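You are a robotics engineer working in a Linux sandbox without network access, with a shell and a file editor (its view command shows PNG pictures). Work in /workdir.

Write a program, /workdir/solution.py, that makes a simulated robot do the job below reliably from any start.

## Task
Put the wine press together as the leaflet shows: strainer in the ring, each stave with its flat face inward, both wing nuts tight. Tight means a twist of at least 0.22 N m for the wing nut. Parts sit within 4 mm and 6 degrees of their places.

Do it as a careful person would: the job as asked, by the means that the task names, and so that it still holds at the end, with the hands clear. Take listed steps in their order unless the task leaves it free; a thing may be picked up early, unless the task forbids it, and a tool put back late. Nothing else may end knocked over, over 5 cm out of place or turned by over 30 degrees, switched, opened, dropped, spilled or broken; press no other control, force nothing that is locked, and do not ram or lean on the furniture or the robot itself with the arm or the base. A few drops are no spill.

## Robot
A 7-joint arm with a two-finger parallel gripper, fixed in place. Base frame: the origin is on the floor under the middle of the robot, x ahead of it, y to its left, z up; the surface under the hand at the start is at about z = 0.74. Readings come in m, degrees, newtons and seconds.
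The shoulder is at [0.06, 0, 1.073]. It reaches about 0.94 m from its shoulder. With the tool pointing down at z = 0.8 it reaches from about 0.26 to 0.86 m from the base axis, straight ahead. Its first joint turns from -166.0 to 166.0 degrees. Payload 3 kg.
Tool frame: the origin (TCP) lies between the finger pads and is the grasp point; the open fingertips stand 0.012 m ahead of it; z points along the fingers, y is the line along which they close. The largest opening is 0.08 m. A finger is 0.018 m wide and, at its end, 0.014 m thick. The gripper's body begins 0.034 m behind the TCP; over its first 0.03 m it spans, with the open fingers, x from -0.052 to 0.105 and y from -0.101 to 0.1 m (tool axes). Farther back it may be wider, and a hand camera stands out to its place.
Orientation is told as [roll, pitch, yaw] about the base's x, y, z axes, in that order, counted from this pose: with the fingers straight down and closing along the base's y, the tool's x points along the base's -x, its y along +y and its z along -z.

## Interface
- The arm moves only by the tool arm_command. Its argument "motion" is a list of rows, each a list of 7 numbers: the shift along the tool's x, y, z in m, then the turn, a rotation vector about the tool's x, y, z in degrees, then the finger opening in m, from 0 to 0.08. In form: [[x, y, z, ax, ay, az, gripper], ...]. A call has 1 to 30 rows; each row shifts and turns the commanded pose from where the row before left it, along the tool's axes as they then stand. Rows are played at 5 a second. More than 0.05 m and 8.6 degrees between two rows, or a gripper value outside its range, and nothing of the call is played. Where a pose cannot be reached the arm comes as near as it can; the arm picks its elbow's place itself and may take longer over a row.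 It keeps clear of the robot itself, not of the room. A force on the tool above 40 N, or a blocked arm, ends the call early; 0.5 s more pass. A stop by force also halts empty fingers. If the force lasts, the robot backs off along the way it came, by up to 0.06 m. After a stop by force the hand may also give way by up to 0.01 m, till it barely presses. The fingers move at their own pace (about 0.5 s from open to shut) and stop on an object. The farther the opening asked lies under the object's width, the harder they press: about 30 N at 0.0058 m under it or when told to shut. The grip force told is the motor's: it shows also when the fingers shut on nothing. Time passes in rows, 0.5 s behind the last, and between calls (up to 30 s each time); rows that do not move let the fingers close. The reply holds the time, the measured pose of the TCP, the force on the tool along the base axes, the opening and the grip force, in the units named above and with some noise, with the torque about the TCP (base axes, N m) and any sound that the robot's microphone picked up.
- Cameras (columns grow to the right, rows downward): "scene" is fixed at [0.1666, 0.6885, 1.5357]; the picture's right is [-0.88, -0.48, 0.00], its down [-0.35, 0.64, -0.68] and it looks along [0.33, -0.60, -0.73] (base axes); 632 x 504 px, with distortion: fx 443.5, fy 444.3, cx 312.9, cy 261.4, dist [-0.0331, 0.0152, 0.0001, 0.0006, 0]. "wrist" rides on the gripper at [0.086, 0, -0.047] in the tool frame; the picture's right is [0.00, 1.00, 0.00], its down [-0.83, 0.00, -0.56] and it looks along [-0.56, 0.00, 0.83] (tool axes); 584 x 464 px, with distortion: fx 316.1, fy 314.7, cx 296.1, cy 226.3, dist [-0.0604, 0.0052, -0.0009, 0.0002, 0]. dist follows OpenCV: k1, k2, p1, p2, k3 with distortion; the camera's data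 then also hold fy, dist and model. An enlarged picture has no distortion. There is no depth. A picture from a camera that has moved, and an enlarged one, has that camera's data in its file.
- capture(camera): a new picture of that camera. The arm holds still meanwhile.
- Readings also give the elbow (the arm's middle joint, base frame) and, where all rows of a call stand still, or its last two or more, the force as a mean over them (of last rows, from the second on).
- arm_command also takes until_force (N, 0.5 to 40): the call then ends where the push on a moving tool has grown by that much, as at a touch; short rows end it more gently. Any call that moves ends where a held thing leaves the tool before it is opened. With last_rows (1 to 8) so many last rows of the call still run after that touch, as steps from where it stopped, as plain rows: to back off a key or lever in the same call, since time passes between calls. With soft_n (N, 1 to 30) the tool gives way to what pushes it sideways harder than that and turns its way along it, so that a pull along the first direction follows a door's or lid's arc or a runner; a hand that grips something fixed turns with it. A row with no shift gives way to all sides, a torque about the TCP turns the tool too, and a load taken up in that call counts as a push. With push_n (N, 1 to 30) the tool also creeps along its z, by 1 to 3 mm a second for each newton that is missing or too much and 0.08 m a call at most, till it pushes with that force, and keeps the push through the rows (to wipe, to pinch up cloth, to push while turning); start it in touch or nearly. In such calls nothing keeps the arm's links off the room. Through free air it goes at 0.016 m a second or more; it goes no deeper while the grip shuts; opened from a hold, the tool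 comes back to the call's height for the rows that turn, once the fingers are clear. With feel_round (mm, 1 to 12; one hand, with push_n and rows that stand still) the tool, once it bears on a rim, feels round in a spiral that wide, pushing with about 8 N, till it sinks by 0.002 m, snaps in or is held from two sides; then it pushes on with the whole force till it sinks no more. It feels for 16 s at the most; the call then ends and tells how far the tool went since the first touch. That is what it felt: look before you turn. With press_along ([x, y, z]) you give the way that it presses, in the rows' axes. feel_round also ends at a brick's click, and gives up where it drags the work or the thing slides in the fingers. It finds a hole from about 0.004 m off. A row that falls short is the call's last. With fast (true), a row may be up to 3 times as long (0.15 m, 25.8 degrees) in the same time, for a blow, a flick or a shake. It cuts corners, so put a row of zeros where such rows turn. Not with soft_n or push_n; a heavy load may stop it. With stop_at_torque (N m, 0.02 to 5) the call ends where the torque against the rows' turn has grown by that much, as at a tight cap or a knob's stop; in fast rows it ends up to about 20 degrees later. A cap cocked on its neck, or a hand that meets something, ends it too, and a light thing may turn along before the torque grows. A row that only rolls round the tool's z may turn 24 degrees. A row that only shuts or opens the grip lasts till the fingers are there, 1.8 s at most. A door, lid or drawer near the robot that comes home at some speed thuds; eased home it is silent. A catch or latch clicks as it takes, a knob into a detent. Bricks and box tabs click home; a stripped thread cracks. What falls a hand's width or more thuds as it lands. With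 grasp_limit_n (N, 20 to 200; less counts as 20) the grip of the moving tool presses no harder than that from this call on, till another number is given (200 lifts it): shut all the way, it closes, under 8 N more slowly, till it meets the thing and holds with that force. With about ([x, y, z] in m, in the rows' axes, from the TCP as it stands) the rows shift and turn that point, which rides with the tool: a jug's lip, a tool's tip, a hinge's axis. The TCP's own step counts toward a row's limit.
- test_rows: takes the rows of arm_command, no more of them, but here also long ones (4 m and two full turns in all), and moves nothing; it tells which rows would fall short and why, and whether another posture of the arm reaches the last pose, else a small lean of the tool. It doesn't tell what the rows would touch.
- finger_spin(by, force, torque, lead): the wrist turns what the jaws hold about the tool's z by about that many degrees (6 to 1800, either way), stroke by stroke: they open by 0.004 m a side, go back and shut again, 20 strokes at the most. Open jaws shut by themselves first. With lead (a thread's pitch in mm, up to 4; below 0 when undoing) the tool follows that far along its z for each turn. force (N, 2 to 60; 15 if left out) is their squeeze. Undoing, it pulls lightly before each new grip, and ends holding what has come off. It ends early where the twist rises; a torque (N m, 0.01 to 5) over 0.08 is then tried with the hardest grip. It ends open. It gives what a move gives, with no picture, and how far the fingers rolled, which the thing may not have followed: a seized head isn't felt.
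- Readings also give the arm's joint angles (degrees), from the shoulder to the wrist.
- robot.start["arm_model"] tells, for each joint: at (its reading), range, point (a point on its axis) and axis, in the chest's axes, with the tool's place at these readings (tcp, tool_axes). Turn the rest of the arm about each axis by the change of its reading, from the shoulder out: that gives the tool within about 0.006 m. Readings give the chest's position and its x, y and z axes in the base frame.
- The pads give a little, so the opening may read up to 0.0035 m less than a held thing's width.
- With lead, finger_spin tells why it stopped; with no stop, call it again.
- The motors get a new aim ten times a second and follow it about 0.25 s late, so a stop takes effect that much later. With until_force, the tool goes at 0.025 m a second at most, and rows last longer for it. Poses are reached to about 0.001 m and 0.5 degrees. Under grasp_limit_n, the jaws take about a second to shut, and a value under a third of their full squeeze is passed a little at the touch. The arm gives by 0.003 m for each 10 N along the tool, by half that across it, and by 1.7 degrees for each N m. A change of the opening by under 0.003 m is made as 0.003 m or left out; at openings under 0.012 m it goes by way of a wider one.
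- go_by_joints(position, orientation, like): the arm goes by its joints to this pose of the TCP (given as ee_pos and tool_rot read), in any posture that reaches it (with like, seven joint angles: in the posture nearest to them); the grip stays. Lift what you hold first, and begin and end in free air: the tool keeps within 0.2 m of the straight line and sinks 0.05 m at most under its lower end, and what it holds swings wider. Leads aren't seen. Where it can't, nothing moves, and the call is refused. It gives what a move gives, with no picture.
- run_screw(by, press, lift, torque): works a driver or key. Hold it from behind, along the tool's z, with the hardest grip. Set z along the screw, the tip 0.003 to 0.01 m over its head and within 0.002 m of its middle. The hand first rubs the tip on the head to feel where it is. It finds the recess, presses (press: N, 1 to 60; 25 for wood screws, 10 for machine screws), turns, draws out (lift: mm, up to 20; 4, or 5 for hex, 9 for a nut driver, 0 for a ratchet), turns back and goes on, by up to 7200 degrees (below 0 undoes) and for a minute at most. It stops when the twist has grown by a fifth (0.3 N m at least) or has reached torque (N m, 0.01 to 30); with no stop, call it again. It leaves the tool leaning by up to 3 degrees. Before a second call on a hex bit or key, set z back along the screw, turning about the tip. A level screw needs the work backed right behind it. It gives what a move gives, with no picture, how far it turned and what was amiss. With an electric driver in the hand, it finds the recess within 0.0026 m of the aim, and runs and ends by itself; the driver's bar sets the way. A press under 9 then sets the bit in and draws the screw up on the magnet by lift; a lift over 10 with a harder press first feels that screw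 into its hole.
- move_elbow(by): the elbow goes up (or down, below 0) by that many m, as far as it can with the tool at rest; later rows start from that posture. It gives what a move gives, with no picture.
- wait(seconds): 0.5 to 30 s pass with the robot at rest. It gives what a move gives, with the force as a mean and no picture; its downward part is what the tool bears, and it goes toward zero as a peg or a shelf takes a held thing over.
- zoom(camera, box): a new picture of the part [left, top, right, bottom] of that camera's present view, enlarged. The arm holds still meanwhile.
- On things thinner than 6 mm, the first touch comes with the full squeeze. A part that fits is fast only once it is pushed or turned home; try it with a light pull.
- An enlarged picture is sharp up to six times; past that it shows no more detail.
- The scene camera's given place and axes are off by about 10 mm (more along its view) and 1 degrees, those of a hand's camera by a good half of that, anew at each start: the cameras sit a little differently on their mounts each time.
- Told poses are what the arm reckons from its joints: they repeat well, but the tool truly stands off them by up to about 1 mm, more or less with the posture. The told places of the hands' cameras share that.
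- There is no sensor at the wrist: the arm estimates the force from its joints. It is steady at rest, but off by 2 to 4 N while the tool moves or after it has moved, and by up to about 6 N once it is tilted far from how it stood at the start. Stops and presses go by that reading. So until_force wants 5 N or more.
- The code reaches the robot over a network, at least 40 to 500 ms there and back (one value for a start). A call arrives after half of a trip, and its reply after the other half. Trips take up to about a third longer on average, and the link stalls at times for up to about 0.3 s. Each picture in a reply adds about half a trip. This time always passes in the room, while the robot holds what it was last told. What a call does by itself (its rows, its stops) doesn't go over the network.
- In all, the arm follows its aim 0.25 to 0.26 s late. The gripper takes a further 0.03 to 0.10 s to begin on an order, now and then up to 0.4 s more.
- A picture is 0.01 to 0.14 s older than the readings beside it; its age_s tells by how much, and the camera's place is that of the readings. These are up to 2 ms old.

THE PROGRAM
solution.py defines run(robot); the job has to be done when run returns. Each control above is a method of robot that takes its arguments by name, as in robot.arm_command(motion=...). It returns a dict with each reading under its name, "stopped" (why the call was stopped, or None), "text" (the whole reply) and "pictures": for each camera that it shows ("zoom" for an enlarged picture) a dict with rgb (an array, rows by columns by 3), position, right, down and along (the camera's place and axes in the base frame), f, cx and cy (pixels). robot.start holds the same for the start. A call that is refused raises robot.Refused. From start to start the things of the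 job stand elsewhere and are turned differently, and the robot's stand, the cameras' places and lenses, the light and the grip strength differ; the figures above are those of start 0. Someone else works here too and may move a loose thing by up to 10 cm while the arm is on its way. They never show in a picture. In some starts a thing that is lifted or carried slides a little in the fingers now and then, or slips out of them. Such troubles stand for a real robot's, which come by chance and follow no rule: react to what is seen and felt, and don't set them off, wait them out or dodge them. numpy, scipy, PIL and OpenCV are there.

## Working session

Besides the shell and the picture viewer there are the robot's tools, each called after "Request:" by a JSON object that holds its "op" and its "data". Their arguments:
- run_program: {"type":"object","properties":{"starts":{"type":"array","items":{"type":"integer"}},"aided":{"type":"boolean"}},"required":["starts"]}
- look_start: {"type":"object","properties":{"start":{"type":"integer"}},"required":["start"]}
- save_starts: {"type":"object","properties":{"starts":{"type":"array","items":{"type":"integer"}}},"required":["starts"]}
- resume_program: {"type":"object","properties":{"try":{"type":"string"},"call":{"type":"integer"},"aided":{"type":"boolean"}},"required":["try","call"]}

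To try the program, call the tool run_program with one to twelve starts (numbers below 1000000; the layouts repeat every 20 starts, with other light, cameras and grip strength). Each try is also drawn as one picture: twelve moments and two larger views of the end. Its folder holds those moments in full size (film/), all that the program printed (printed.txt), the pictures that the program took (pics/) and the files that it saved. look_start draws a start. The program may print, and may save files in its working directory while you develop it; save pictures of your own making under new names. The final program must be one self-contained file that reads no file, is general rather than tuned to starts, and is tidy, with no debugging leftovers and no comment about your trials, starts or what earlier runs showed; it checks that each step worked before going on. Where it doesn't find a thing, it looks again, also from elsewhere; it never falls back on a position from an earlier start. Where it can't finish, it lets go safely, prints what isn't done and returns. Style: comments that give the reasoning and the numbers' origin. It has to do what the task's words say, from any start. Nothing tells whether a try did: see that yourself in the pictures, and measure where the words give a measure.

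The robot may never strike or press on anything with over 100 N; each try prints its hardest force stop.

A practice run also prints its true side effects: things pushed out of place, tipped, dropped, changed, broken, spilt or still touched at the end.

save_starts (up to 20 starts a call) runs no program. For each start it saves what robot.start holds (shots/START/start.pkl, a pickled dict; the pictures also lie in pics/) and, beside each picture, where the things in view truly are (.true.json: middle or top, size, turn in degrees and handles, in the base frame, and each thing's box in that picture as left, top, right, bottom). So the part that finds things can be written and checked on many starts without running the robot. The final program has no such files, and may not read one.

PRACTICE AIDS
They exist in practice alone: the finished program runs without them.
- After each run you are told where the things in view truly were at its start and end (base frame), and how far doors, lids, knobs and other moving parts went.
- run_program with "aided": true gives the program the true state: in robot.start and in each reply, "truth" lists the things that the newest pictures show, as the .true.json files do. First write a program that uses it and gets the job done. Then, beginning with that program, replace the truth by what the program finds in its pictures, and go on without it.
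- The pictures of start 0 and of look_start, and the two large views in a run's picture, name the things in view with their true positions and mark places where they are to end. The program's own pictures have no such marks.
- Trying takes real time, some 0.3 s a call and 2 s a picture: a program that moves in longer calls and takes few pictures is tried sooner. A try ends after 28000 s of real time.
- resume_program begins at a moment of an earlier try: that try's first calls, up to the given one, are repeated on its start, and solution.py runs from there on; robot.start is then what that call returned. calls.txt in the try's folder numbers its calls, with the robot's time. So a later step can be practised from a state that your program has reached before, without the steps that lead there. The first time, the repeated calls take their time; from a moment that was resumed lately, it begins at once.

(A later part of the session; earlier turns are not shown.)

View /workdir/runs/027_start15/film.png

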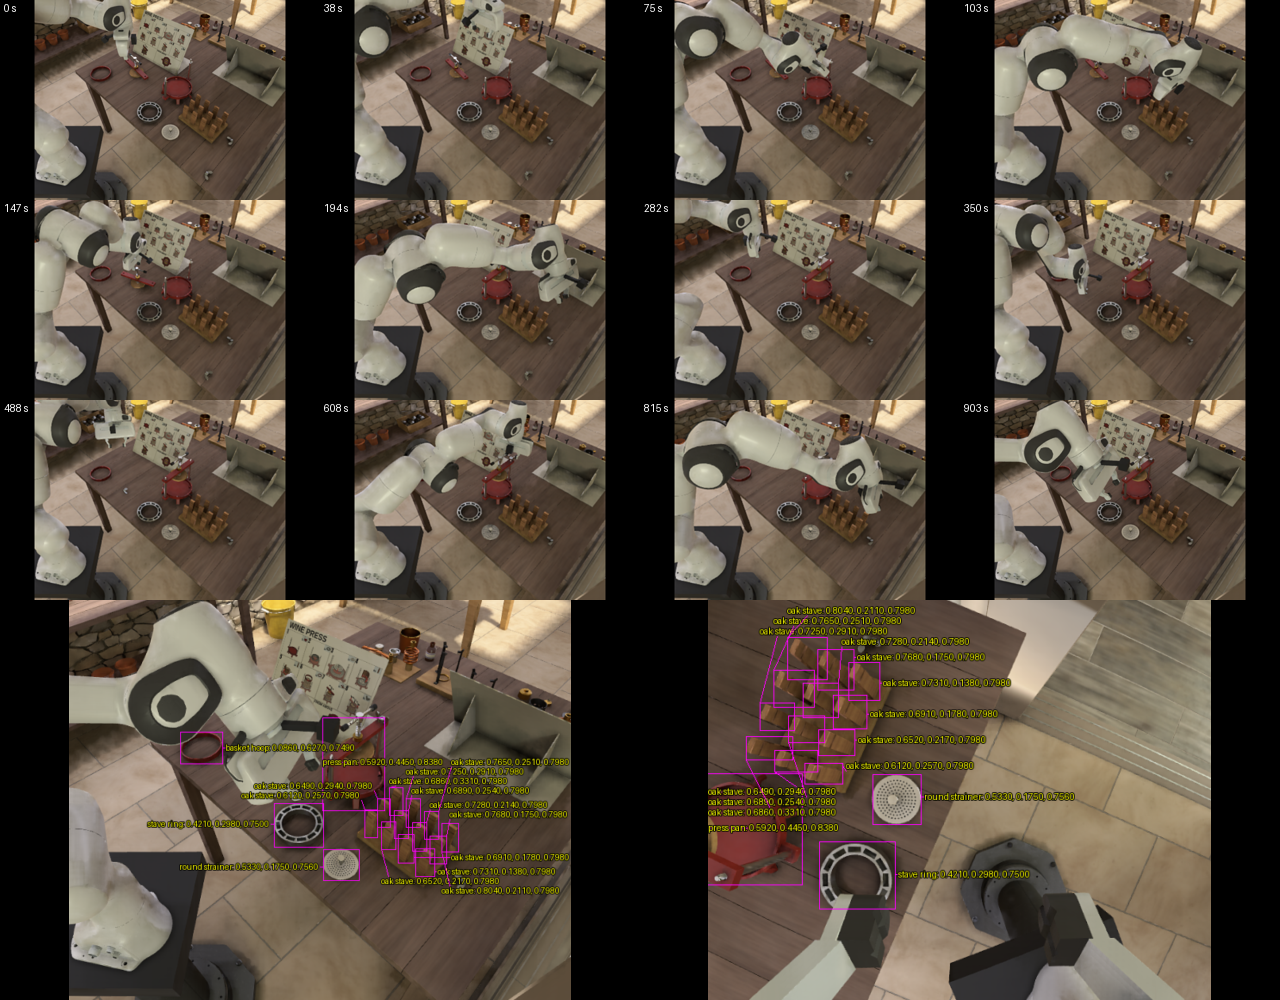

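```bash
cd /workdir && wc -l src/*.py && cat mk.sh && cat src/a_geometry.py
```

```text
   343 src/a_geometry.py
   258 src/b_vision.py
   224 src/c_arm.py
   480 src/d_bench.py
   336 src/e_handler.py
   127 src/f_strays.py
   146 src/g_nuts.py
   115 src/h_job.py
  2029 total
#!/bin/sh
cd /workdir; cat src/[a-y]_*.py "$@" > solution.py; python3 -m py_compile solution.py
"""Assemble the wine press as its leaflet shows.

Order of the leaflet: ring into the pan, strainer into the ring, twice six staves,
hoop, crossbar, two wing nuts.

Every part is found by its colour and outline in a picture laid flat on the table, and
then measured by fitting a model of its edges to an enlarged wrist picture.  The same
fit tells how a part hangs in the fingers and whether it sits in its place afterwards.

Lengths are in metres and angles in degrees.  Poses are 4 x 4 matrices.  The sizes of the
parts were measured in enlarged pictures, those of the hand come from the robot's data.
"""
import contextlib
import copy
import functools
import heapq
import itertools

import cv2
import numpy as np
from scipy.optimize import least_squares
from scipy.spatial.transform import Rotation

# ---------------------------------------------------------------------------- poses

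UP = np.array([0.0, 0.0, 1.0])


def shift(x=0.0, y=0.0, z=0.0):
    T = np.eye(4)
    T[:3, 3] = x, y, z
    return T


def turn(x=0.0, y=0.0, z=0.0):
    """Rotation by a rotation vector."""
    T = np.eye(4)
    T[:3, :3] = cv2.Rodrigues(np.radians([x, y, z]))[0]
    return T


def step(d):
    """Six numbers, a shift and a rotation vector, as a pose."""
    return shift(*d[:3]) @ turn(*d[3:6])


def as_step(T):
    return np.r_[T[:3, 3], Rotation.from_matrix(T[:3, :3]).as_rotvec(degrees=True)]


def inv(T):
    return np.linalg.inv(T)


def apply(T, points):
    return np.asarray(points) @ T[:3, :3].T + T[:3, 3]


def at(T):
    return T[:3, 3].copy()


def norm(v):
    return np.linalg.norm(v, axis=-1)


def bearing(v):
    return np.degrees(np.arctan2(v[1], v[0]))


def heading(angle):
    """The level unit vector of a bearing."""
    a = np.radians(angle)
    return np.array([np.cos(a), np.sin(a), 0 * a]).T


def yaw_of(T):
    return bearing(T[:3, 0])


def lean_of(T):
    return np.degrees(np.arccos(np.clip(T[2, 2], -1, 1)))


def wrap(angle, period=360.0):
    return (angle + period / 2) % period - period / 2


def level(position, yaw=0.0):
    return shift(*position) @ turn(z=yaw)


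def swung(T, point, angle):
    """A pose turned about the vertical through a point."""
    return level(point, angle) @ shift(*-point) @ T


def hand_down(position, yaw, pitch=0.0):
    """Tool pose with the fingers down.  The camera is on the side opposite to yaw; a
    positive pitch lifts it, and at 34 degrees it looks straight down."""
    return level(position, yaw) @ turn(y=pitch) @ turn(y=180)


# --------------------------------------------------------------------------- shapes

SKIN = 0.0002   # solids shrink by this in sight tests, so that they do not hide their own edges


def steps(a, b, spacing):
    return np.linspace(a, b, 2 + int(np.max(np.abs(b - a)) / spacing))


def line_points(a, b, spacing, wanted=0):
    """Points along a line, with its direction.  To have as many as wanted they may be four times as close."""
    n = max(2, int(norm(b - a) / spacing), min(wanted, int(4 * norm(b - a) / spacing)))
    share = (np.arange(n) + 1) / (n + 1)
    return np.c_[a + np.outer(share, b - a), np.tile((b - a) / norm(b - a), (n, 1))]


class Shape:
    """A profile drawn out along z.  edges says which of its edges show in pictures
    ("all", "top" or None); a shape that is not solid hides nothing."""

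    def __init__(self, z0, z1, pose, edges, solid):
        self.z0, self.z1, self.edges, self.solid = z0, z1, edges, solid
        self.pose = np.eye(4) if pose is None else pose

    def heights(self):
        return {"all": (self.z0, self.z1), "top": (self.z1,)}[self.edges]

    def between_ends(self, P, D):
        """The stretch of each ray P + t D, 0 < t < 1, between the shape's two ends."""
        ends = (np.array([[self.z0 + SKIN], [self.z1 - SKIN]]) - P[:, 2]) / (D[:, 2] + 1e-12)
        return np.maximum(ends.min(0), 0), np.minimum(ends.max(0), 1)

    def distance(self, P):
        """Signed distance of points; beside corners it errs on the small side."""
        side = self.profile_distance(P[..., :2])
        end = np.maximum(self.z0 - P[..., 2], P[..., 2] - self.z1)
        return np.hypot(np.maximum(side, 0), np.maximum(end, 0)) + np.minimum(np.maximum(side, end), 0)

    def surface(self, spacing):
        """Points all over the surface, in the axes of the part that the shape belongs to."""
        rim = self.rim(spacing)
        spans = [steps(lo, hi, spacing) for lo, hi in zip(rim.min(0), rim.max(0))]
        face = np.array(list(itertools.product(*spans)))
        face = face[self.profile_distance(face) < -0.001]
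        layers = [(rim, z) for z in steps(self.z0, self.z1, spacing)] + [(face, self.z0), (face, self.z1)]
        return apply(self.pose, np.vstack([np.c_[xy, np.full(len(xy), z)] for xy, z in layers]))


class Prism(Shape):
    """Corners run anticlockwise; a solid prism has to be convex.  wanted is the number of points
    for short edges that are to have a say beside the long ones."""

    def __init__(self, corners, z0, z1, pose=None, edges="all", solid=True, wanted=0):
        super().__init__(z0, z1, pose, edges, solid)
        self.corners, self.wanted = np.array(corners, float), wanted
        sides = np.roll(self.corners, -1, 0) - self.corners
        self.normals = sides[:, ::-1] * [1, -1] / norm(sides)[:, None]
        self.offsets = (self.normals * self.corners).sum(1)

    def profile_distance(self, xy):
        return (xy @ self.normals.T - self.offsets).max(-1)

    def rim(self, spacing):
        return np.vstack([steps(a, b, spacing)[1:] for a, b in zip(self.corners, np.roll(self.corners, -1, 0))])

    def blocks(self, P, D):
        first, last = self.between_ends(P, D)
        rate = D[:, :2] @ self.normals.T + 1e-12
        cross = (self.offsets - SKIN - P[:, :2] @ self.normals.T) / rate
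        return (np.maximum(first, np.where(rate < 0, cross, 0).max(1))
                < np.minimum(last, np.where(rate > 0, cross, 1).min(1)))

    def outline(self, eye, spacing):
        lines = []
        for a, b in zip(self.corners, np.roll(self.corners, -1, 0)):
            lines += [(np.r_[a, z], np.r_[b, z]) for z in self.heights()]
            if self.edges == "all":
                lines.append((np.r_[a, self.z0], np.r_[a, self.z1]))
        return np.vstack([line_points(a, b, spacing, self.wanted) for a, b in lines])


class Tube(Shape):
    def __init__(self, inner, outer, z0, z1, pose=None, edges="all", solid=True):
        super().__init__(z0, z1, pose, edges, solid)
        self.inner, self.outer = inner, outer

    def profile_distance(self, xy):
        r = norm(xy)
        return np.maximum(r - self.outer, self.inner - r) if self.inner else r - self.outer

    def rim(self, spacing):
        angles = np.linspace(0, 360, max(8, int(2 * np.pi * self.outer / spacing)), endpoint=False)
        return self.outer * heading(angles)[:, :2]

    def blocks(self, P, D):
        first, last = self.between_ends(P, D)
        speed = (D[:, :2] ** 2).sum(1) + 1e-12
        nearest = np.clip(-(P[:, :2] * D[:, :2]).sum(1) / speed, first, last)
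        r_first, r_near, r_last = (norm(P[:, :2] + t[:, None] * D[:, :2]) for t in (first, nearest, last))
        return (first < last) & (r_near < self.outer - SKIN) & (np.maximum(r_first, r_last) > self.inner + SKIN)

    def outline(self, eye, spacing):
        rows = []
        for r, z in itertools.product([r for r in (self.inner, self.outer) if r], self.heights()):
            a = np.linspace(0, 2 * np.pi, max(12, int(2 * np.pi * r / spacing)), endpoint=False)
            rows.append(np.c_[r * np.cos(a), r * np.sin(a), z + 0 * a, -np.sin(a), np.cos(a), 0 * a])
        if self.edges == "all" and norm(eye[:2]) > 1.5 * self.outer:
            for side in (-1, 1):   # the two lines where the sight grazes the mantle
                a = np.arctan2(eye[1], eye[0]) + side * np.arccos(self.outer / norm(eye[:2]))
                xy = self.outer * np.array([np.cos(a), np.sin(a)])
                rows.append(line_points(np.r_[xy, self.z0], np.r_[xy, self.z1], spacing))
        return np.vstack(rows)


def box(x0, x1, y0, y1, z0, z1, **options):
    return Prism([(x0, y0), (x1, y0), (x1, y1), (x0, y1)], z0, z1, **options)


def place(shapes, pose):
    """A body: a list of (shape, the shape's pose)."""
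    return [(shape, pose @ shape.pose) for shape in shapes]


def moved(body, T):
    return [(shape, T @ pose) for shape, pose in body]


def surface(shapes, spacing=0.007):
    """The spacing is under the width of the thinnest things that stand about: studs and handle."""
    return np.vstack([shape.surface(spacing) for shape in shapes if shape.solid])


def hidden(points, eye, body):
    out = np.zeros(len(points), bool)
    for shape, pose in body:
        if shape.solid:
            back = inv(pose)
            P = apply(back, points)
            out |= shape.blocks(P, apply(back, eye) - P)
    return out


def distance(points, body):
    return np.min([shape.distance(apply(inv(pose), points)) for shape, pose in body if shape.solid],
                  axis=0, initial=np.inf)


# ---------------------------------------------------------------------------- parts
# A part's origin is the middle of its underside, with z up as it sits in the press.

SIDEWAYS = turn(x=90)   # for profiles drawn in x and z

# Pan: x runs through the posts, and the spout is at -y.
PAN_FLOOR, PAN_RIM, POST_X, POST_SHOULDER, STUD_TOP = 0.045, 0.0577, 0.104, 0.172, 0.196
SPOUT = (0.0, -0.095, 0.042)
PAN = [Tube(0.0818, 0.0871, 0.036, PAN_RIM, edges="top"), Tube(0, 0.085, 0.0, PAN_FLOOR, edges=None),
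       box(-0.006, 0.006, -0.11, -0.085, 0.025, 0.05, edges=None)]
for half in (turn(), turn(z=180)):
    PAN += [box(0.085, 0.117, -0.0125, 0.0125, 0.036, 0.0485, pose=half, edges="top"),
            Tube(0, 0.007, 0.047, POST_SHOULDER, pose=half @ shift(POST_X)),
            Tube(0, 0.004, POST_SHOULDER - 0.001, STUD_TOP - 0.001, pose=half @ shift(POST_X), edges=None),
            Tube(0, 0.003, POST_SHOULDER, STUD_TOP, pose=half @ shift(POST_X), edges="top")]
    for corner in (half @ turn(z=45), half @ turn(z=135)):   # a foot, and a lug that centres the ring
        PAN += [box(0.06, 0.1, -0.008, 0.008, 0, 0.036, pose=corner, edges=None),
                box(0.0695, 0.076, -0.005, 0.005, 0.04, PAN_RIM, pose=corner, edges=None)]
STUD = [Tube(0, 0.004, -0.009, -0.001), Tube(0, 0.003, -0.002, 0, edges="top")]   # from its tip down

# Ring: twelve slots, the first on x.  Of bright metal only the top face shows, since the
# sides mirror the table.
RING_IN, RING_OUT, RING_HEIGHT, SLOT_RADIUS, SLOT_FLOOR = 0.0473, 0.068, 0.02, 0.057, 0.004
SLOTS = [turn(z=30 * k) @ shift(SLOT_RADIUS, 0, SLOT_FLOOR) for k in range(12)]
RING = [Tube(RING_IN, RING_OUT, 0, RING_HEIGHT, edges="top")]
RING += [box(-0.00516, 0.00516, -0.01216, 0.01216, 0, RING_HEIGHT - SLOT_FLOOR, pose=slot, edges="top", solid=False)
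         for slot in SLOTS]

KNOB_TOP = 0.032
STRAINER = [Tube(0, 0.0463, 0, 0.004, edges="top"), Tube(0, 0.0045, 0.003, 0.019, edges=None),
            Tube(0, 0.009, 0.018, KNOB_TOP, edges="top")]

# Stave: the flat face is at -x; the other face is stepped back alike at both ends.
STAVE_LENGTH, TENON, HOOP_STEP = 0.105, 0.016, 0.089
STAVE = [box(-0.005, 0.005, -0.0119, 0.0119, 0, STAVE_LENGTH, edges=None),
         box(0, 0.008, -0.0119, 0.0119, TENON, HOOP_STEP, edges=None),
         Prism([(-0.005, 0), (0.005, 0), (0.005, TENON), (0.008, TENON), (0.008, HOOP_STEP), (0.005, HOOP_STEP),
                (0.005, STAVE_LENGTH), (-0.005, STAVE_LENGTH)], -0.0119, 0.0119, SIDEWAYS, solid=False, wanted=10)]
OTHER_END_UP = shift(z=STAVE_LENGTH) @ turn(x=180)

RACK_TOP = 0.0217
RACK_HOLES = [shift(0.052 * (i - 1), 0.056 * (j - 1.5), 0.006) for i in range(3) for j in range(4)]
RACK = [box(-0.072, 0.072, -0.1092, 0.1092, 0, RACK_TOP)]
RACK += [box(-0.0055, 0.0055, -0.0125, 0.0125, 0, RACK_TOP - 0.006, pose=hole, edges="top", solid=False)
         for hole in RACK_HOLES]

# Hoop: its inner edges are chamfered.
HOOP_IN, HOOP_OUT, HOOP_HEIGHT = 0.0635, 0.0684, 0.018
HOOP = [Tube(0.0647, HOOP_OUT, 0, HOOP_HEIGHT), Tube(HOOP_IN, 0.066, 0.002, HOOP_HEIGHT - 0.002, edges=None)]

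# Crossbar with its pressing plate, spindle and handle; the bar and the handle run along x.
BAR_BOTTOM, BAR_TOP, HANDLE_HEIGHT = 0.032, 0.046, 0.118
ALONG_HANDLE = shift(z=HANDLE_HEIGHT) @ turn(y=90)
CROSSBAR = [box(-0.118, 0.118, -0.015, 0.015, BAR_BOTTOM, BAR_TOP), Tube(0, 0.049, 0, 0.011, edges="top"),
            Tube(0, 0.012, 0.01, 0.058, edges=None), Tube(0, 0.006, 0.05, 0.11, edges=None),
            Tube(0, 0.01, 0.106, 0.126, edges="top"), Tube(0, 0.004, -0.05, 0.05, pose=ALONG_HANDLE, edges=None),
            Tube(0, 0.007, 0.047, 0.065, pose=ALONG_HANDLE), Tube(0, 0.007, -0.065, -0.047, pose=ALONG_HANDLE)]
CROSSBAR += [Tube(0, 0.0048, 0, BAR_TOP, pose=shift(x), edges="top", solid=False) for x in (-POST_X, POST_X)]

# Wing nut: the wings lie in x and z.  Their outer edges are parallel, which makes a grip.
HUB_RADIUS, HUB_HEIGHT, WING_REACH, WING_MIDDLE, WING_HALF = 0.0096, 0.012, 0.0228, 0.018, 0.0022
WING = [(0.008, 0.002), (0.0139, 0.004), (0.0229, 0.0142), (0.0227, 0.0216), (0.019, 0.0249), (0.012, 0.0219),
        (0.008, 0.012)]
NUT = [Tube(0.004, HUB_RADIUS, 0, HUB_HEIGHT)]
NUT += [Prism(WING, -WING_HALF, WING_HALF, pose=half @ SIDEWAYS) for half in (turn(), turn(z=180))]

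# The leaflet's stands, 0.415 m wide and 0.265 m tall, with x running back from the foot.  The printed
# side leans back by 0.14 m, the blank side by 0.04 m; each gets 15 mm of margin.
STAND_FOOT = [box(0, 0.12, -0.2075, 0.2075, 0, 0.01)]
BEHIND_FOOT = [box(0.12, 1, -1, 1, 0, 0.01)]
STANDS = {printed: [Prism([(-0.015, 0), (0.2, 0), (0.2, 0.28), (setback - 0.015, 0.28)], -0.222, 0.222, pose=SIDEWAYS)]
          for printed, setback in ((True, 0.14), (False, 0.04))}

FINGERTIP = 0.012   # ahead of the TCP


def hand_shapes(opening):
    """The hand in tool axes: fingers, body, the housing at -x, the camera, the wrist."""
    shapes = []
    for half in (turn(), turn(z=180)):
        shapes += [box(-0.009, 0.009, opening / 2, opening / 2 + 0.014, -0.008, FINGERTIP, pose=half),
                   box(-0.011, 0.011, opening / 2 + 0.006, opening / 2 + 0.028, -0.036, -0.007, pose=half)]
    return shapes + [box(-0.0175, 0.0175, -0.101, 0.101, -0.055, -0.034),
                     box(-0.028, 0.028, -0.101, 0.101, -0.105, -0.055),
                     box(-0.052, -0.02, -0.025, 0.025, -0.1, -0.045),
                     box(0.07, 0.105, -0.02, 0.02, -0.07, -0.034), box(0.02, 0.08, -0.008, 0.008, -0.09, -0.055),
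                     Tube(0, 0.05, -0.26, -0.1)]


@functools.cache
def hand_points(opening):
    shapes = hand_shapes(opening)
    return np.vstack([surface(shapes[:-1]), surface(shapes[-1:], 0.015)])
```

```bash
cd /workdir && cat src/b_vision.py
```

```text
# --------------------------------------------------------------------------- vision

class Picture:
    """A picture with its camera's pose.  correction is what the calibration found wrong
    with the told pose, as a step in the camera's own axes."""

    def __init__(self, data, correction=(0,) * 6):
        u, _, v = np.linalg.svd(np.column_stack([data["right"], data["down"], data["along"]]))
        self.told = shift(*data["position"])
        self.told[:3, :3] = u @ v
        self.focal = np.array([data["f"], data.get("fy", data["f"])])
        self.centre = np.array([data["cx"], data["cy"]])
        self.dist = data.get("dist")
        self.size = np.array(data["rgb"].shape[1::-1])
        # Logarithms make steps of colour independent of the exposure; 16 keeps the grain
        # of dark places down.
        self.log = np.log(cv2.GaussianBlur(data["rgb"].astype(np.float32), (0, 0), 0.7) + 16)
        self.screen = []   # the hand, where it stands before the lens
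        self.correct(correction)

    def correct(self, correction):
        self.pose = self.told @ step(correction)
        self.eye = at(self.pose)

    def project(self, points):
        X = (np.asarray(points) - self.eye) @ self.pose[:3, :3]
        x = X[..., :2] / np.maximum(X[..., 2:], 1e-3)
        if self.dist is not None:
            k1, k2, p1, p2, _ = self.dist
            u, v = x[..., :1], x[..., 1:]
            r = np.minimum(u * u + v * v, 2.0)   # the polynomial is void outside the picture
            x = x * (1 + k1 * r + k2 * r * r) + np.concatenate(
                [2 * p1 * u * v + p2 * (r + 2 * u * u), p1 * (r + 2 * v * v) + 2 * p2 * u * v], -1).clip(-0.01, 0.01)
        return x * self.focal + self.centre

    def inside(self, pixels, margin=2):
        return np.all((pixels > margin) & (pixels < self.size - 1 - margin), axis=-1)

    def sample(self, pixels):
        grid = np.clip(pixels, -10, 5000).astype(np.float32)
        return cv2.remap(self.log, grid[..., 0], grid[..., 1], cv2.INTER_LINEAR, borderMode=cv2.BORDER_REPLICATE)

    def pixel_size(self, point):
        return norm(point - self.eye) / self.focal[0]


def chroma(log):
    """Red over green and green over blue."""
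    return np.stack([log[..., 0] - log[..., 1], log[..., 1] - log[..., 2]], -1)


def material(name, tint):
    """How much a chroma, counted from the table's, is that of a material (0 to 1).  The red
    paint lies near (0.7, -0.1), oak and the rack near (0.1, 0.25), and the grey of steel and
    card near (-0.17, -0.05)."""
    red, yellow = tint[..., 0], tint[..., 1]
    if name == "red":
        return np.clip((red - yellow - 0.15) / 0.2, 0, 1)
    if name == "wood":
        return np.clip((yellow - 0.1) / 0.12, 0, 1) * np.clip((0.5 - red) / 0.15, 0, 1)
    return np.clip((-red - 0.04) / 0.07, 0, 1) * np.clip((0.16 - yellow) / 0.08, 0, 1)


def flat_view(picture, centre, reach, cell):
    """The colours on a level square round centre, where it is seen, and the cells' places."""
    span = np.arange(-int(reach / cell), int(reach / cell) + 1) * cell
    points = np.stack([*np.meshgrid(span, span), np.zeros((len(span),) * 2)], -1) + centre
    pixels = picture.project(points)
    seen = picture.inside(pixels)
    if picture.screen:
        seen[seen] = ~hidden(points[seen], picture.eye, picture.screen)
    return picture.sample(pixels), seen, points


class Stencil:
    """What a thing looks like from above: its material inside its section at some height, and
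    none in a band round that.  period is the turn after which the section repeats, and within
    the body blind it may look like anything."""

    def __init__(self, body, height, colour, period, blind=(), cell=0.003):
        self.height, self.colour = height, colour
        size = max(norm(apply(pose @ inv(shape.pose), shape.surface(0.01))[:, :2]).max() for shape, pose in body)
        self.cell = min(cell, size / 16)
        self.reach = size + 5 * self.cell
        self.yaws = np.arange(0, period, np.degrees(2.5 * self.cell / size)) if period else [0.0]
        span = np.arange(-int(self.reach / self.cell), int(self.reach / self.cell) + 1) * self.cell
        grid = np.stack([*np.meshgrid(span, span), np.full((len(span),) * 2, height)], -1)
        self.kernels = []
        for yaw in self.yaws:
            turned = apply(turn(z=-yaw), grid)
            d = np.where(distance(turned, blind) < 0, np.inf, distance(turned, body)) / self.cell
            inner, band = d < 0, (d > 2) & (d < 5)
            self.kernels.append((inner / inner.sum() - band / band.sum()).astype(np.float32))

    def matches(self, picture, table_chroma, centre, radius, count=3):
        """The best (score, pose) within radius of a point of the table; 1 is a perfect score."""
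        colours, seen, points = flat_view(picture, centre + UP * self.height, radius + self.reach, self.cell)
        # What is out of sight speaks neither for nor against a match.
        found = np.where(seen, material(self.colour, chroma(colours) - table_chroma), 0.3).astype(np.float32)
        scores = np.array([cv2.filter2D(found, -1, kernel) for kernel in self.kernels])
        best, which = scores.max(0), scores.argmax(0)
        best[norm(points[..., :2] - centre[:2]) > radius] = -1
        out = []
        for _ in range(count):
            index = np.unravel_index(best.argmax(), best.shape)
            out.append((float(best[index]), level([*points[index][:2], centre[2]], self.yaws[which[index]])))
            best[norm(points - points[index]) < 0.7 * self.reach] = -1
        return out


FAINTEST_EDGE = 0.04   # change of log colour per pixel; the grain of the wood stays under it
FEWEST_POINTS = 12     # of an outline; fewer would fit anywhere


def contrast(change):
    """The size of a step of log colour.  Shadows change all channels alike, so chroma counts extra."""
    return np.hypot(norm(change), 2 * norm(chroma(change)))


class Edges:
    """The edges of a body that a picture should show: points, and their normals in the picture."""

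    def __init__(self, picture, body, others=()):
        self.picture = picture
        spacing = 7 * picture.pixel_size(at(body[0][1]))
        rows = []
        for shape, pose in body:
            if shape.edges:
                local = shape.outline(apply(inv(pose), picture.eye), spacing)
                rows.append(np.c_[apply(pose, local[:, :3]), local[:, 3:] @ pose[:3, :3].T])
        points, tangents = np.hsplit(np.vstack(rows), 2)
        pixels = picture.project(points)
        along = picture.project(points + 1e-4 * tangents) - pixels
        # An edge that points at the camera shows too little of itself.
        keep = picture.inside(pixels, 4) & (norm(along) > 0.25e-4 / picture.pixel_size(points))
        keep[keep] = ~hidden(points[keep], picture.eye, [*body, *others, *picture.screen])
        self.points, self.pixels = points[keep], pixels[keep]
        self.along = along[keep] / norm(along[keep])[:, None]
        self.normals = self.along[:, ::-1] * [1, -1]

    def strengths(self, reach):
        """Offsets along the normals, in half pixels, and the step of colour at each."""
        offsets = np.arange(-2 * int(reach) - 3, 2 * int(reach) + 4) / 2
        across = self.pixels[:, None] + offsets[:, None] * self.normals[:, None]
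        colours = sum(self.picture.sample(across + k * self.along[:, None]) for k in (-2, 0, 2)) / 3
        return offsets[1:-1], contrast(colours[:, 2:] - colours[:, :-2])

    def nearest(self, reach):
        """The offset of the clearest step near each point, and whether there is one."""
        offsets, g = self.strengths(reach)
        peak = (g[:, 1:-1] >= g[:, :-2]) & (g[:, 1:-1] >= g[:, 2:])
        i = np.argmax(np.sqrt(g[:, 1:-1]) * peak * np.exp(-0.5 * (offsets[1:-1] / reach) ** 2), 1) + 1
        k = np.arange(len(g))
        before, top, after = g[k, i - 1], g[k, i], g[k, i + 1]
        fine = np.clip((before - after) / (before - 2 * top + after - 1e-9), -1, 1) / 4
        return offsets[i] + fine, peak[k, i - 1] & (top > FAINTEST_EDGE)

    def borne_out(self):
        """For each point, whether the picture shows a step within 0.35 mm or a pixel of it."""
        limit = max(1.0, 0.00035 / self.picture.pixel_size(self.points[0]))
        offsets, found = self.nearest(2.5 * limit)
        return found & (np.abs(offsets) < limit)

    def slopes(self, frame, spread):
        """How far the points move along their normals for a hundredth of each spread, per spread."""
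        columns = []
        for d in np.diag(spread)[spread > 0]:
            there = self.picture.project(apply(frame @ step(d / 100) @ inv(frame), self.points))
            columns.append(100 * ((there - self.pixels) * self.normals).sum(1))
        return np.column_stack(columns)


def best_guess(views, frame, spread, width):
    """Try a cloud of motions, narrowed round the best again and again, and return the one that
    lays most points of the views' edges on steps of colour."""
    slopes = np.vstack([edges.slopes(frame, spread) for edges in views])
    reach = min(60.0, 2 * width * np.percentile(norm(slopes), 90) + 3)
    offsets, g = zip(*(edges.strengths(reach) for edges in views))
    offsets, g = offsets[0], np.vstack(g)
    g = (g / (g + 2 * FAINTEST_EDGE)).astype(np.float32)
    random = np.random.default_rng(0)
    dof, rows = slopes.shape[1], np.arange(len(g))
    parents = np.zeros((1, dof))
    while True:
        blur = 0.2 * width * np.median(norm(slopes))
        cloud = parents[random.integers(len(parents), size=1200)] + width * random.normal(size=(1200, dof))
        cloud = np.vstack([parents, cloud])
        wide = cv2.dilate(g, np.ones((1, 2 * int(blur) + 1)))
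        wide = cv2.GaussianBlur(wide, (0, 1), max(blur, 0.5), sigmaY=0.01)
        index = np.clip(np.rint(2 * (cloud @ slopes.T - offsets[0])), 0, len(offsets) - 1).astype(int)
        score = wide[rows, index].mean(1) - 0.002 * (cloud ** 2).sum(1)
        parents = cloud[np.argsort(-score)[:20]]
        if blur < 0.4:
            return parents[0]
        width *= 0.4


def fit(pictures, body, frame, spread, others=()):
    """The motion that lays a body's edges on the pictures, and the agreement then: the share of
    its visible edges that they show.

    spread says how far the body may be off: a shift and a turn in the axes of frame, with
    zeros for what is known."""
    spread = np.array(spread, float)
    total = np.zeros(np.count_nonzero(spread))

    def motion():
        d = np.zeros(6)
        d[spread > 0] = total * spread[spread > 0]
        return frame @ step(d) @ inv(frame)

    def views():
        seen = [Edges(picture, moved(body, motion()), others) for picture in pictures]
        return [edges for edges in seen if len(edges.points) >= FEWEST_POINTS]

    for width in (1.0, 0.3):
        if seen := views():
            total = total + best_guess(seen, frame, spread, width)
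    for reach in (3.0, 2.0, 1.5):
        if not (seen := views()):
            return np.eye(4), 0.0
        offsets, found = np.hstack([edges.nearest(reach) for edges in seen])
        slopes = np.vstack([edges.slopes(frame, spread) for edges in seen])[found > 0]
        offsets, change = offsets[found > 0], np.zeros(len(total))
        for _ in range(5):   # least squares that gives little weight to far points
            weighted = slopes.T / (1 + (3 * (offsets - slopes @ change) / reach) ** 2)
            change = np.linalg.solve(weighted @ slopes + 2 * np.eye(len(total)), weighted @ offsets - 2 * total)
        total = total + change
    borne = [edges.borne_out() for edges in views()]
    return motion(), float(np.concatenate(borne).mean()) if borne else 0.0


def solve_camera(pictures, shapes, poses, height):
    """The camera's correction and the pose of a level thing, from pictures of it in which it seemed
    to have the given poses.  height is what is told of the table."""
    marks = []
    for picture, pose in zip(pictures, poses):
        edges = Edges(picture, place(shapes, pose))
        offsets, found = edges.nearest(2)
        pixels = edges.pixels + offsets[:, None] * edges.normals
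        marks.append((apply(inv(pose), edges.points[found]), pixels[found], edges.normals[found]))
    guess = level([*at(poses[0])[:2], height], yaw_of(poses[0]))
    # Likely sizes: the mount's error as the robot's data give it, the thing's pose, and what
    # the arm's own reckoning is off by in each view.
    scale = np.r_[[0.005] * 3, [0.7] * 3, 0.01, 0.01, 0.002, 0, 0, 5, [0.0004] * 3 * len(pictures)]

    def misses(x):
        values, out = x * scale, [x]
        for picture, (points, pixels, normals), wander in zip(pictures, marks, values[12:].reshape(-1, 3)):
            picture.correct(values[:6])
            there = picture.project(apply(guess @ step(values[6:12]), points) + wander)
            out.append(np.arctan(((there - pixels) * normals).sum(1)))
        return np.concatenate(out)

    best = least_squares(misses, np.zeros(len(scale))).x * scale
    return best[:6], guess @ step(best[6:12]), np.abs(best[12:]).max()
```

```bash
cd /workdir && cat src/c_arm.py
```

```text
# ------------------------------------------------------------------------------ arm

class Trouble(Exception):
    """A step did not work out."""


class Stuck(Trouble):
    """There is no way to do a step as things lie."""


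ROW_SHIFT, ROW_TURN = 0.045, 8.0   # a little under what a row may do
SHOULDER = np.array([0.06, 0.0, 1.073])
WRIST, WRIST_OFFSET = 0.207, 0.088   # of the last joint: behind the TCP, and off the forearm's end
UPPER_ARM, FOREARM = 0.3266, 0.3928   # from joint to joint
FOREARM_KINK = 12.1   # between that line and the axis about which the forearm rolls
STRETCH = 0.215, 0.714   # from the shoulder to the forearm's end, with the elbow folded and straight
LANDING = 0.003   # the arm ignores the last millimetre of an aim, unless a longer row leads there


def between(A, B, share):
    T = A @ turn(*(share * as_step(inv(A) @ B)[3:]))
    T[:3, 3] = at(A) + share * (at(B) - at(A))
    return T


def line(A, B, pace=ROW_SHIFT):
    """Poses from A to B, one for each row."""
    d = as_step(inv(A) @ B)
    n = int(np.ceil(max(norm(d[:3]) / pace, norm(d[3:]) / ROW_TURN, 1)))
    return [between(A, B, (i + 1) / n) for i in range(n)]


def polar(T):
    """Bearing, radius and height of a tool pose from the shoulder, then its yaw and its lean as
    counted from that bearing.  The last joint allows yaws from -119 to 209 degrees."""
    d, ahead, back = at(T) - SHOULDER, -T[:3, 0], -T[:3, 2]
    way = bearing(d)
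    yaw = bearing(ahead - (back + UP) * ahead[2] / (1 + back[2]))   # with the lean taken out
    lean = np.degrees(np.arccos(min(back[2], 1))) * heading(bearing(back) + 90 - way)
    return np.array([way, np.hypot(d[0], d[1]), d[2], wrap(yaw - way - 45) + 45, lean[0], lean[1]])


def from_polar(p):
    return level(SHOULDER, p[0]) @ shift(p[1], 0, p[2]) @ turn(p[4], p[5]) @ turn(z=p[3]) @ turn(y=180)


def arc(A, B):
    """Poses from A to B round the robot's base, which is the way the joints like to go."""
    a, b = polar(A), polar(B)
    for n in itertools.count(1):
        poses = [from_polar(a + (b - a) * i / n) for i in range(n + 1)]
        if all(len(line(*pair)) == 1 for pair in zip(poses, poses[1:])):
            return poses[1:]


def posture(tool):
    """With the whole arm in one plane: its stretch, the bend of the wrist and the turn of the last joint."""
    x, y, z = (at(tool) - SHOULDER) @ tool[:3, :3]
    end = np.array([z - WRIST, np.hypot(x, y) - WRIST_OFFSET])
    length = norm(end)
    cosine = (length ** 2 + FOREARM ** 2 - UPPER_ARM ** 2) / (2 * length * FOREARM)
    bend = bearing(end) - np.degrees(np.arccos(np.clip(cosine, -1, 1))) - FOREARM_KINK
    return length, bend, wrap(bearing([-x, y]) + 45) - 45


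def strain(tool):
    """A cost for leaning and for coming near the ends of the arm's range; beyond them it is infinite.
    The wrist bends back to -33 degrees, but the elbow swings out before that."""
    (length, bend, spin), (*_, yaw, lean_x, lean_y) = posture(tool), polar(tool)
    slack = min((length - STRETCH[0]) / 0.06, (STRETCH[1] - length) / 0.03, (bend + 18) / 25,
                (165 - abs(yaw - 45)) / 25, (170 - abs(spin + 45)) / 25)
    return 10 * max(0, 1 - slack) ** 2 + 0.1 * np.hypot(lean_x, lean_y) if slack > 0 else np.inf


def turning(A, B):
    """About how many degrees the tool turns on the way from A to B."""
    return norm((polar(A) - polar(B))[3:])


def raised(tool, height):
    """The pose at another height, drawn toward the shoulder where the arm would not reach it."""
    tool = shift(z=height - tool[2, 3]) @ tool
    while posture(tool)[0] > STRETCH[1]:
        tool = shift(*-0.002 * heading(polar(tool)[0])) @ tool
    return tool


def drawn_in(tool, radius):
    """The pose with the same turn and height, no farther out than a radius."""
    way, out, *_ = polar(tool)
    return shift(*min(0, radius - out) * heading(way)) @ tool


class Arm:
    """Moves the tool by poses of the base frame, and takes wrist pictures."""

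    def __init__(self, robot):
        self.robot = robot
        self.bias = np.zeros(3)          # from the told tool to the frame of the wrist pictures
        self.correction = np.zeros(6)
        self.opening = 0.08
        self.note(robot.start)
        self.aim = self.pose             # the commanded pose, which the rows count from
        self.mount = inv(self.pose) @ Picture(robot.start["pictures"]["wrist"]).told
        self.lens = Picture(robot.start["pictures"]["wrist"])

    def note(self, reply):
        self.reply = reply
        self.pose = shift(*(np.array(reply["ee_pos"]) + self.bias))
        self.pose[:3, :3] = Rotation.from_euler("xyz", reply["tool_rot"], degrees=True).as_matrix()
        self.pose = self.pose @ turn(y=180)
        self.width = reply["gripper_width"]
        self.force = np.array(reply["contact_force"])

    def rows(self, poses):
        return [[*map(float, as_step(inv(A) @ B)), float(self.opening)] for A, B in zip([self.aim, *poses], poses)]

    def play(self, poses, **options):
        """Go through the poses; False if the call was stopped on the way."""
        for first in range(0, len(poses), 30):
            part = poses[first:first + 30]
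            self.note(self.robot.arm_command(motion=self.rows(part), **options))
            miss = as_step(inv(part[-1]) @ self.pose)
            if self.reply["stopped"] or norm(miss[:3]) > 0.008 or norm(miss[3:]) > 3:
                self.aim = self.pose
                return False
            self.aim = part[-1]
        return True

    def reaches(self, poses):
        few = poses[::-1][::1 + len(poses) // 30][::-1]
        try:
            return "would fall short" not in self.robot.test_rows(motion=self.rows(few))
        except self.robot.Refused:
            return False

    def follow(self, poses, must=True):
        """Go through free air.  False if that is out of reach, unless it must not be."""
        poses = [self.aim, *poses]
        last = norm(at(poses[-1]) - at(poses[-2]))
        if last > 2 * LANDING:
            poses.insert(-1, between(poses[-2], poses[-1], 1 - LANDING / last))
        arrived = self.play(poses[1:])
        if not arrived and (must or self.reply["stopped"]):
            raise Trouble(f"the arm did not get to its aim ({self.reply['stopped'] or 'out of reach'})")
        # Rounding in the rows adds up, and a load makes the arm sag; half of what is seen
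        # of both is taken into the aim, the other half being noise.
        self.aim = between(self.aim, self.pose, 0.5)
        return arrived

    def go(self, *poses, pace=ROW_SHIFT):
        self.follow([p for A, B in zip([self.aim, *poses], poses) for p in line(A, B, pace)])

    def feel(self, pose, force=6.0):
        """Go slowly toward a pose; True if the tool met something on the way.  The force reading
        wanders by a few newtons, so a touch counts only if it comes again at once."""
        while True:
            start = at(self.aim)
            way = line(self.aim, pose, LANDING if norm(at(pose) - start) < 0.03 else 0.005)
            if self.play(way, until_force=force):
                return False
            if norm(at(pose) - start) - norm(at(pose) - at(self.pose)) < 0.0012:
                return True

    def grip(self, opening, limit=200):
        self.opening = opening
        self.play([self.aim], grasp_limit_n=limit)
        # A thing that shifts between the closing fingers ends the call early.
        any(self.play([self.aim, self.aim]) for _ in range(3))

    def rest(self):
        """Let the arm settle: a picture may be older than the readings by a seventh of a second."""
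        self.play([self.aim, self.aim])

    def is_twisted(self):
        """The arm picks its elbow's place itself, and in time it wanders to the side, toward the
        things on the table and the ends of the joints."""
        joints, wrist = self.reply["joint angles"], apply(self.pose, [0, 0, -WRIST]) - SHOULDER
        sideways = (np.array(self.reply["elbow"]) - SHOULDER) @ heading(bearing(wrist) + 90)
        return abs(sideways) > 0.1 or max(abs(joints[0] - bearing(wrist)), abs(joints[2])) > 45

    def untwist(self, goal):
        """Go to a pose by the joints, with the elbow up.  The tool may sink by 0.05 m on the way."""
        way, _, _, yaw, *_ = polar(goal)
        orientation = Rotation.from_matrix((goal @ turn(y=180))[:3, :3]).as_euler("xyz", degrees=True)
        self.note(self.robot.go_by_joints(position=(at(goal) - self.bias).tolist(), orientation=orientation.tolist(),
                                          like=[float(way), 0, 0, 110, 0, 70, float(-yaw)]))
        self.aim = self.pose

    def match_frames(self, pictures):
        """The told places of tool and camera differ by the mount, which turns with the tool, and
        by a millimetre or so that does not.  Pictures at several turns tell the two apart."""
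        turns = np.vstack([np.c_[np.eye(3), picture.tool[:3, :3]] for picture in pictures])
        gaps = np.concatenate([at(picture.told) - at(picture.tool) for picture in pictures])
        bias, self.mount[:3, 3] = np.split(np.linalg.lstsq(turns, gaps)[0], 2)
        self.bias = self.bias + bias
        self.pose, self.aim = shift(*bias) @ self.pose, shift(*bias) @ self.aim

    def view(self, target, yaw, pitch, height, sight=(0, 0, 1)):
        """The tool pose at some height that has a point on a line of sight, given in the camera's axes."""
        eye = hand_down([0, 0, height], yaw, pitch) @ self.mount
        ray = eye[:3, :3] @ sight
        seen = at(eye) + ray * (target[2] - eye[2, 3]) / min(ray[2], -0.1)
        return hand_down(target - seen + UP * height, yaw, pitch)

    def picture(self, points=None):
        """A wrist picture, enlarged so that it just shows the points."""
        if points is None:
            data = self.robot.capture(camera="wrist")["pictures"]["wrist"]
        else:
            self.lens.told = self.pose @ self.mount
            self.lens.correct(self.correction)
            pixels, size = self.lens.project(points).clip(0, self.lens.size), self.lens.size
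            # Past six times an enlargement shows no more detail.
            half = size / 2 * np.clip((np.ptp(pixels, axis=0) / size).max(), 1 / 6, 0.98)
            middle = np.clip((pixels.min(0) + pixels.max(0)) / 2, half, size - half)
            data = self.robot.zoom(camera="wrist", box=[int(v) for v in (*(middle - half), *(middle + half))])
            data = data["pictures"]["zoom"]
        picture = Picture(data, self.correction)
        picture.tool = self.pose
        picture.screen = place(hand_shapes(self.width)[:4], self.pose)
        return picture
```

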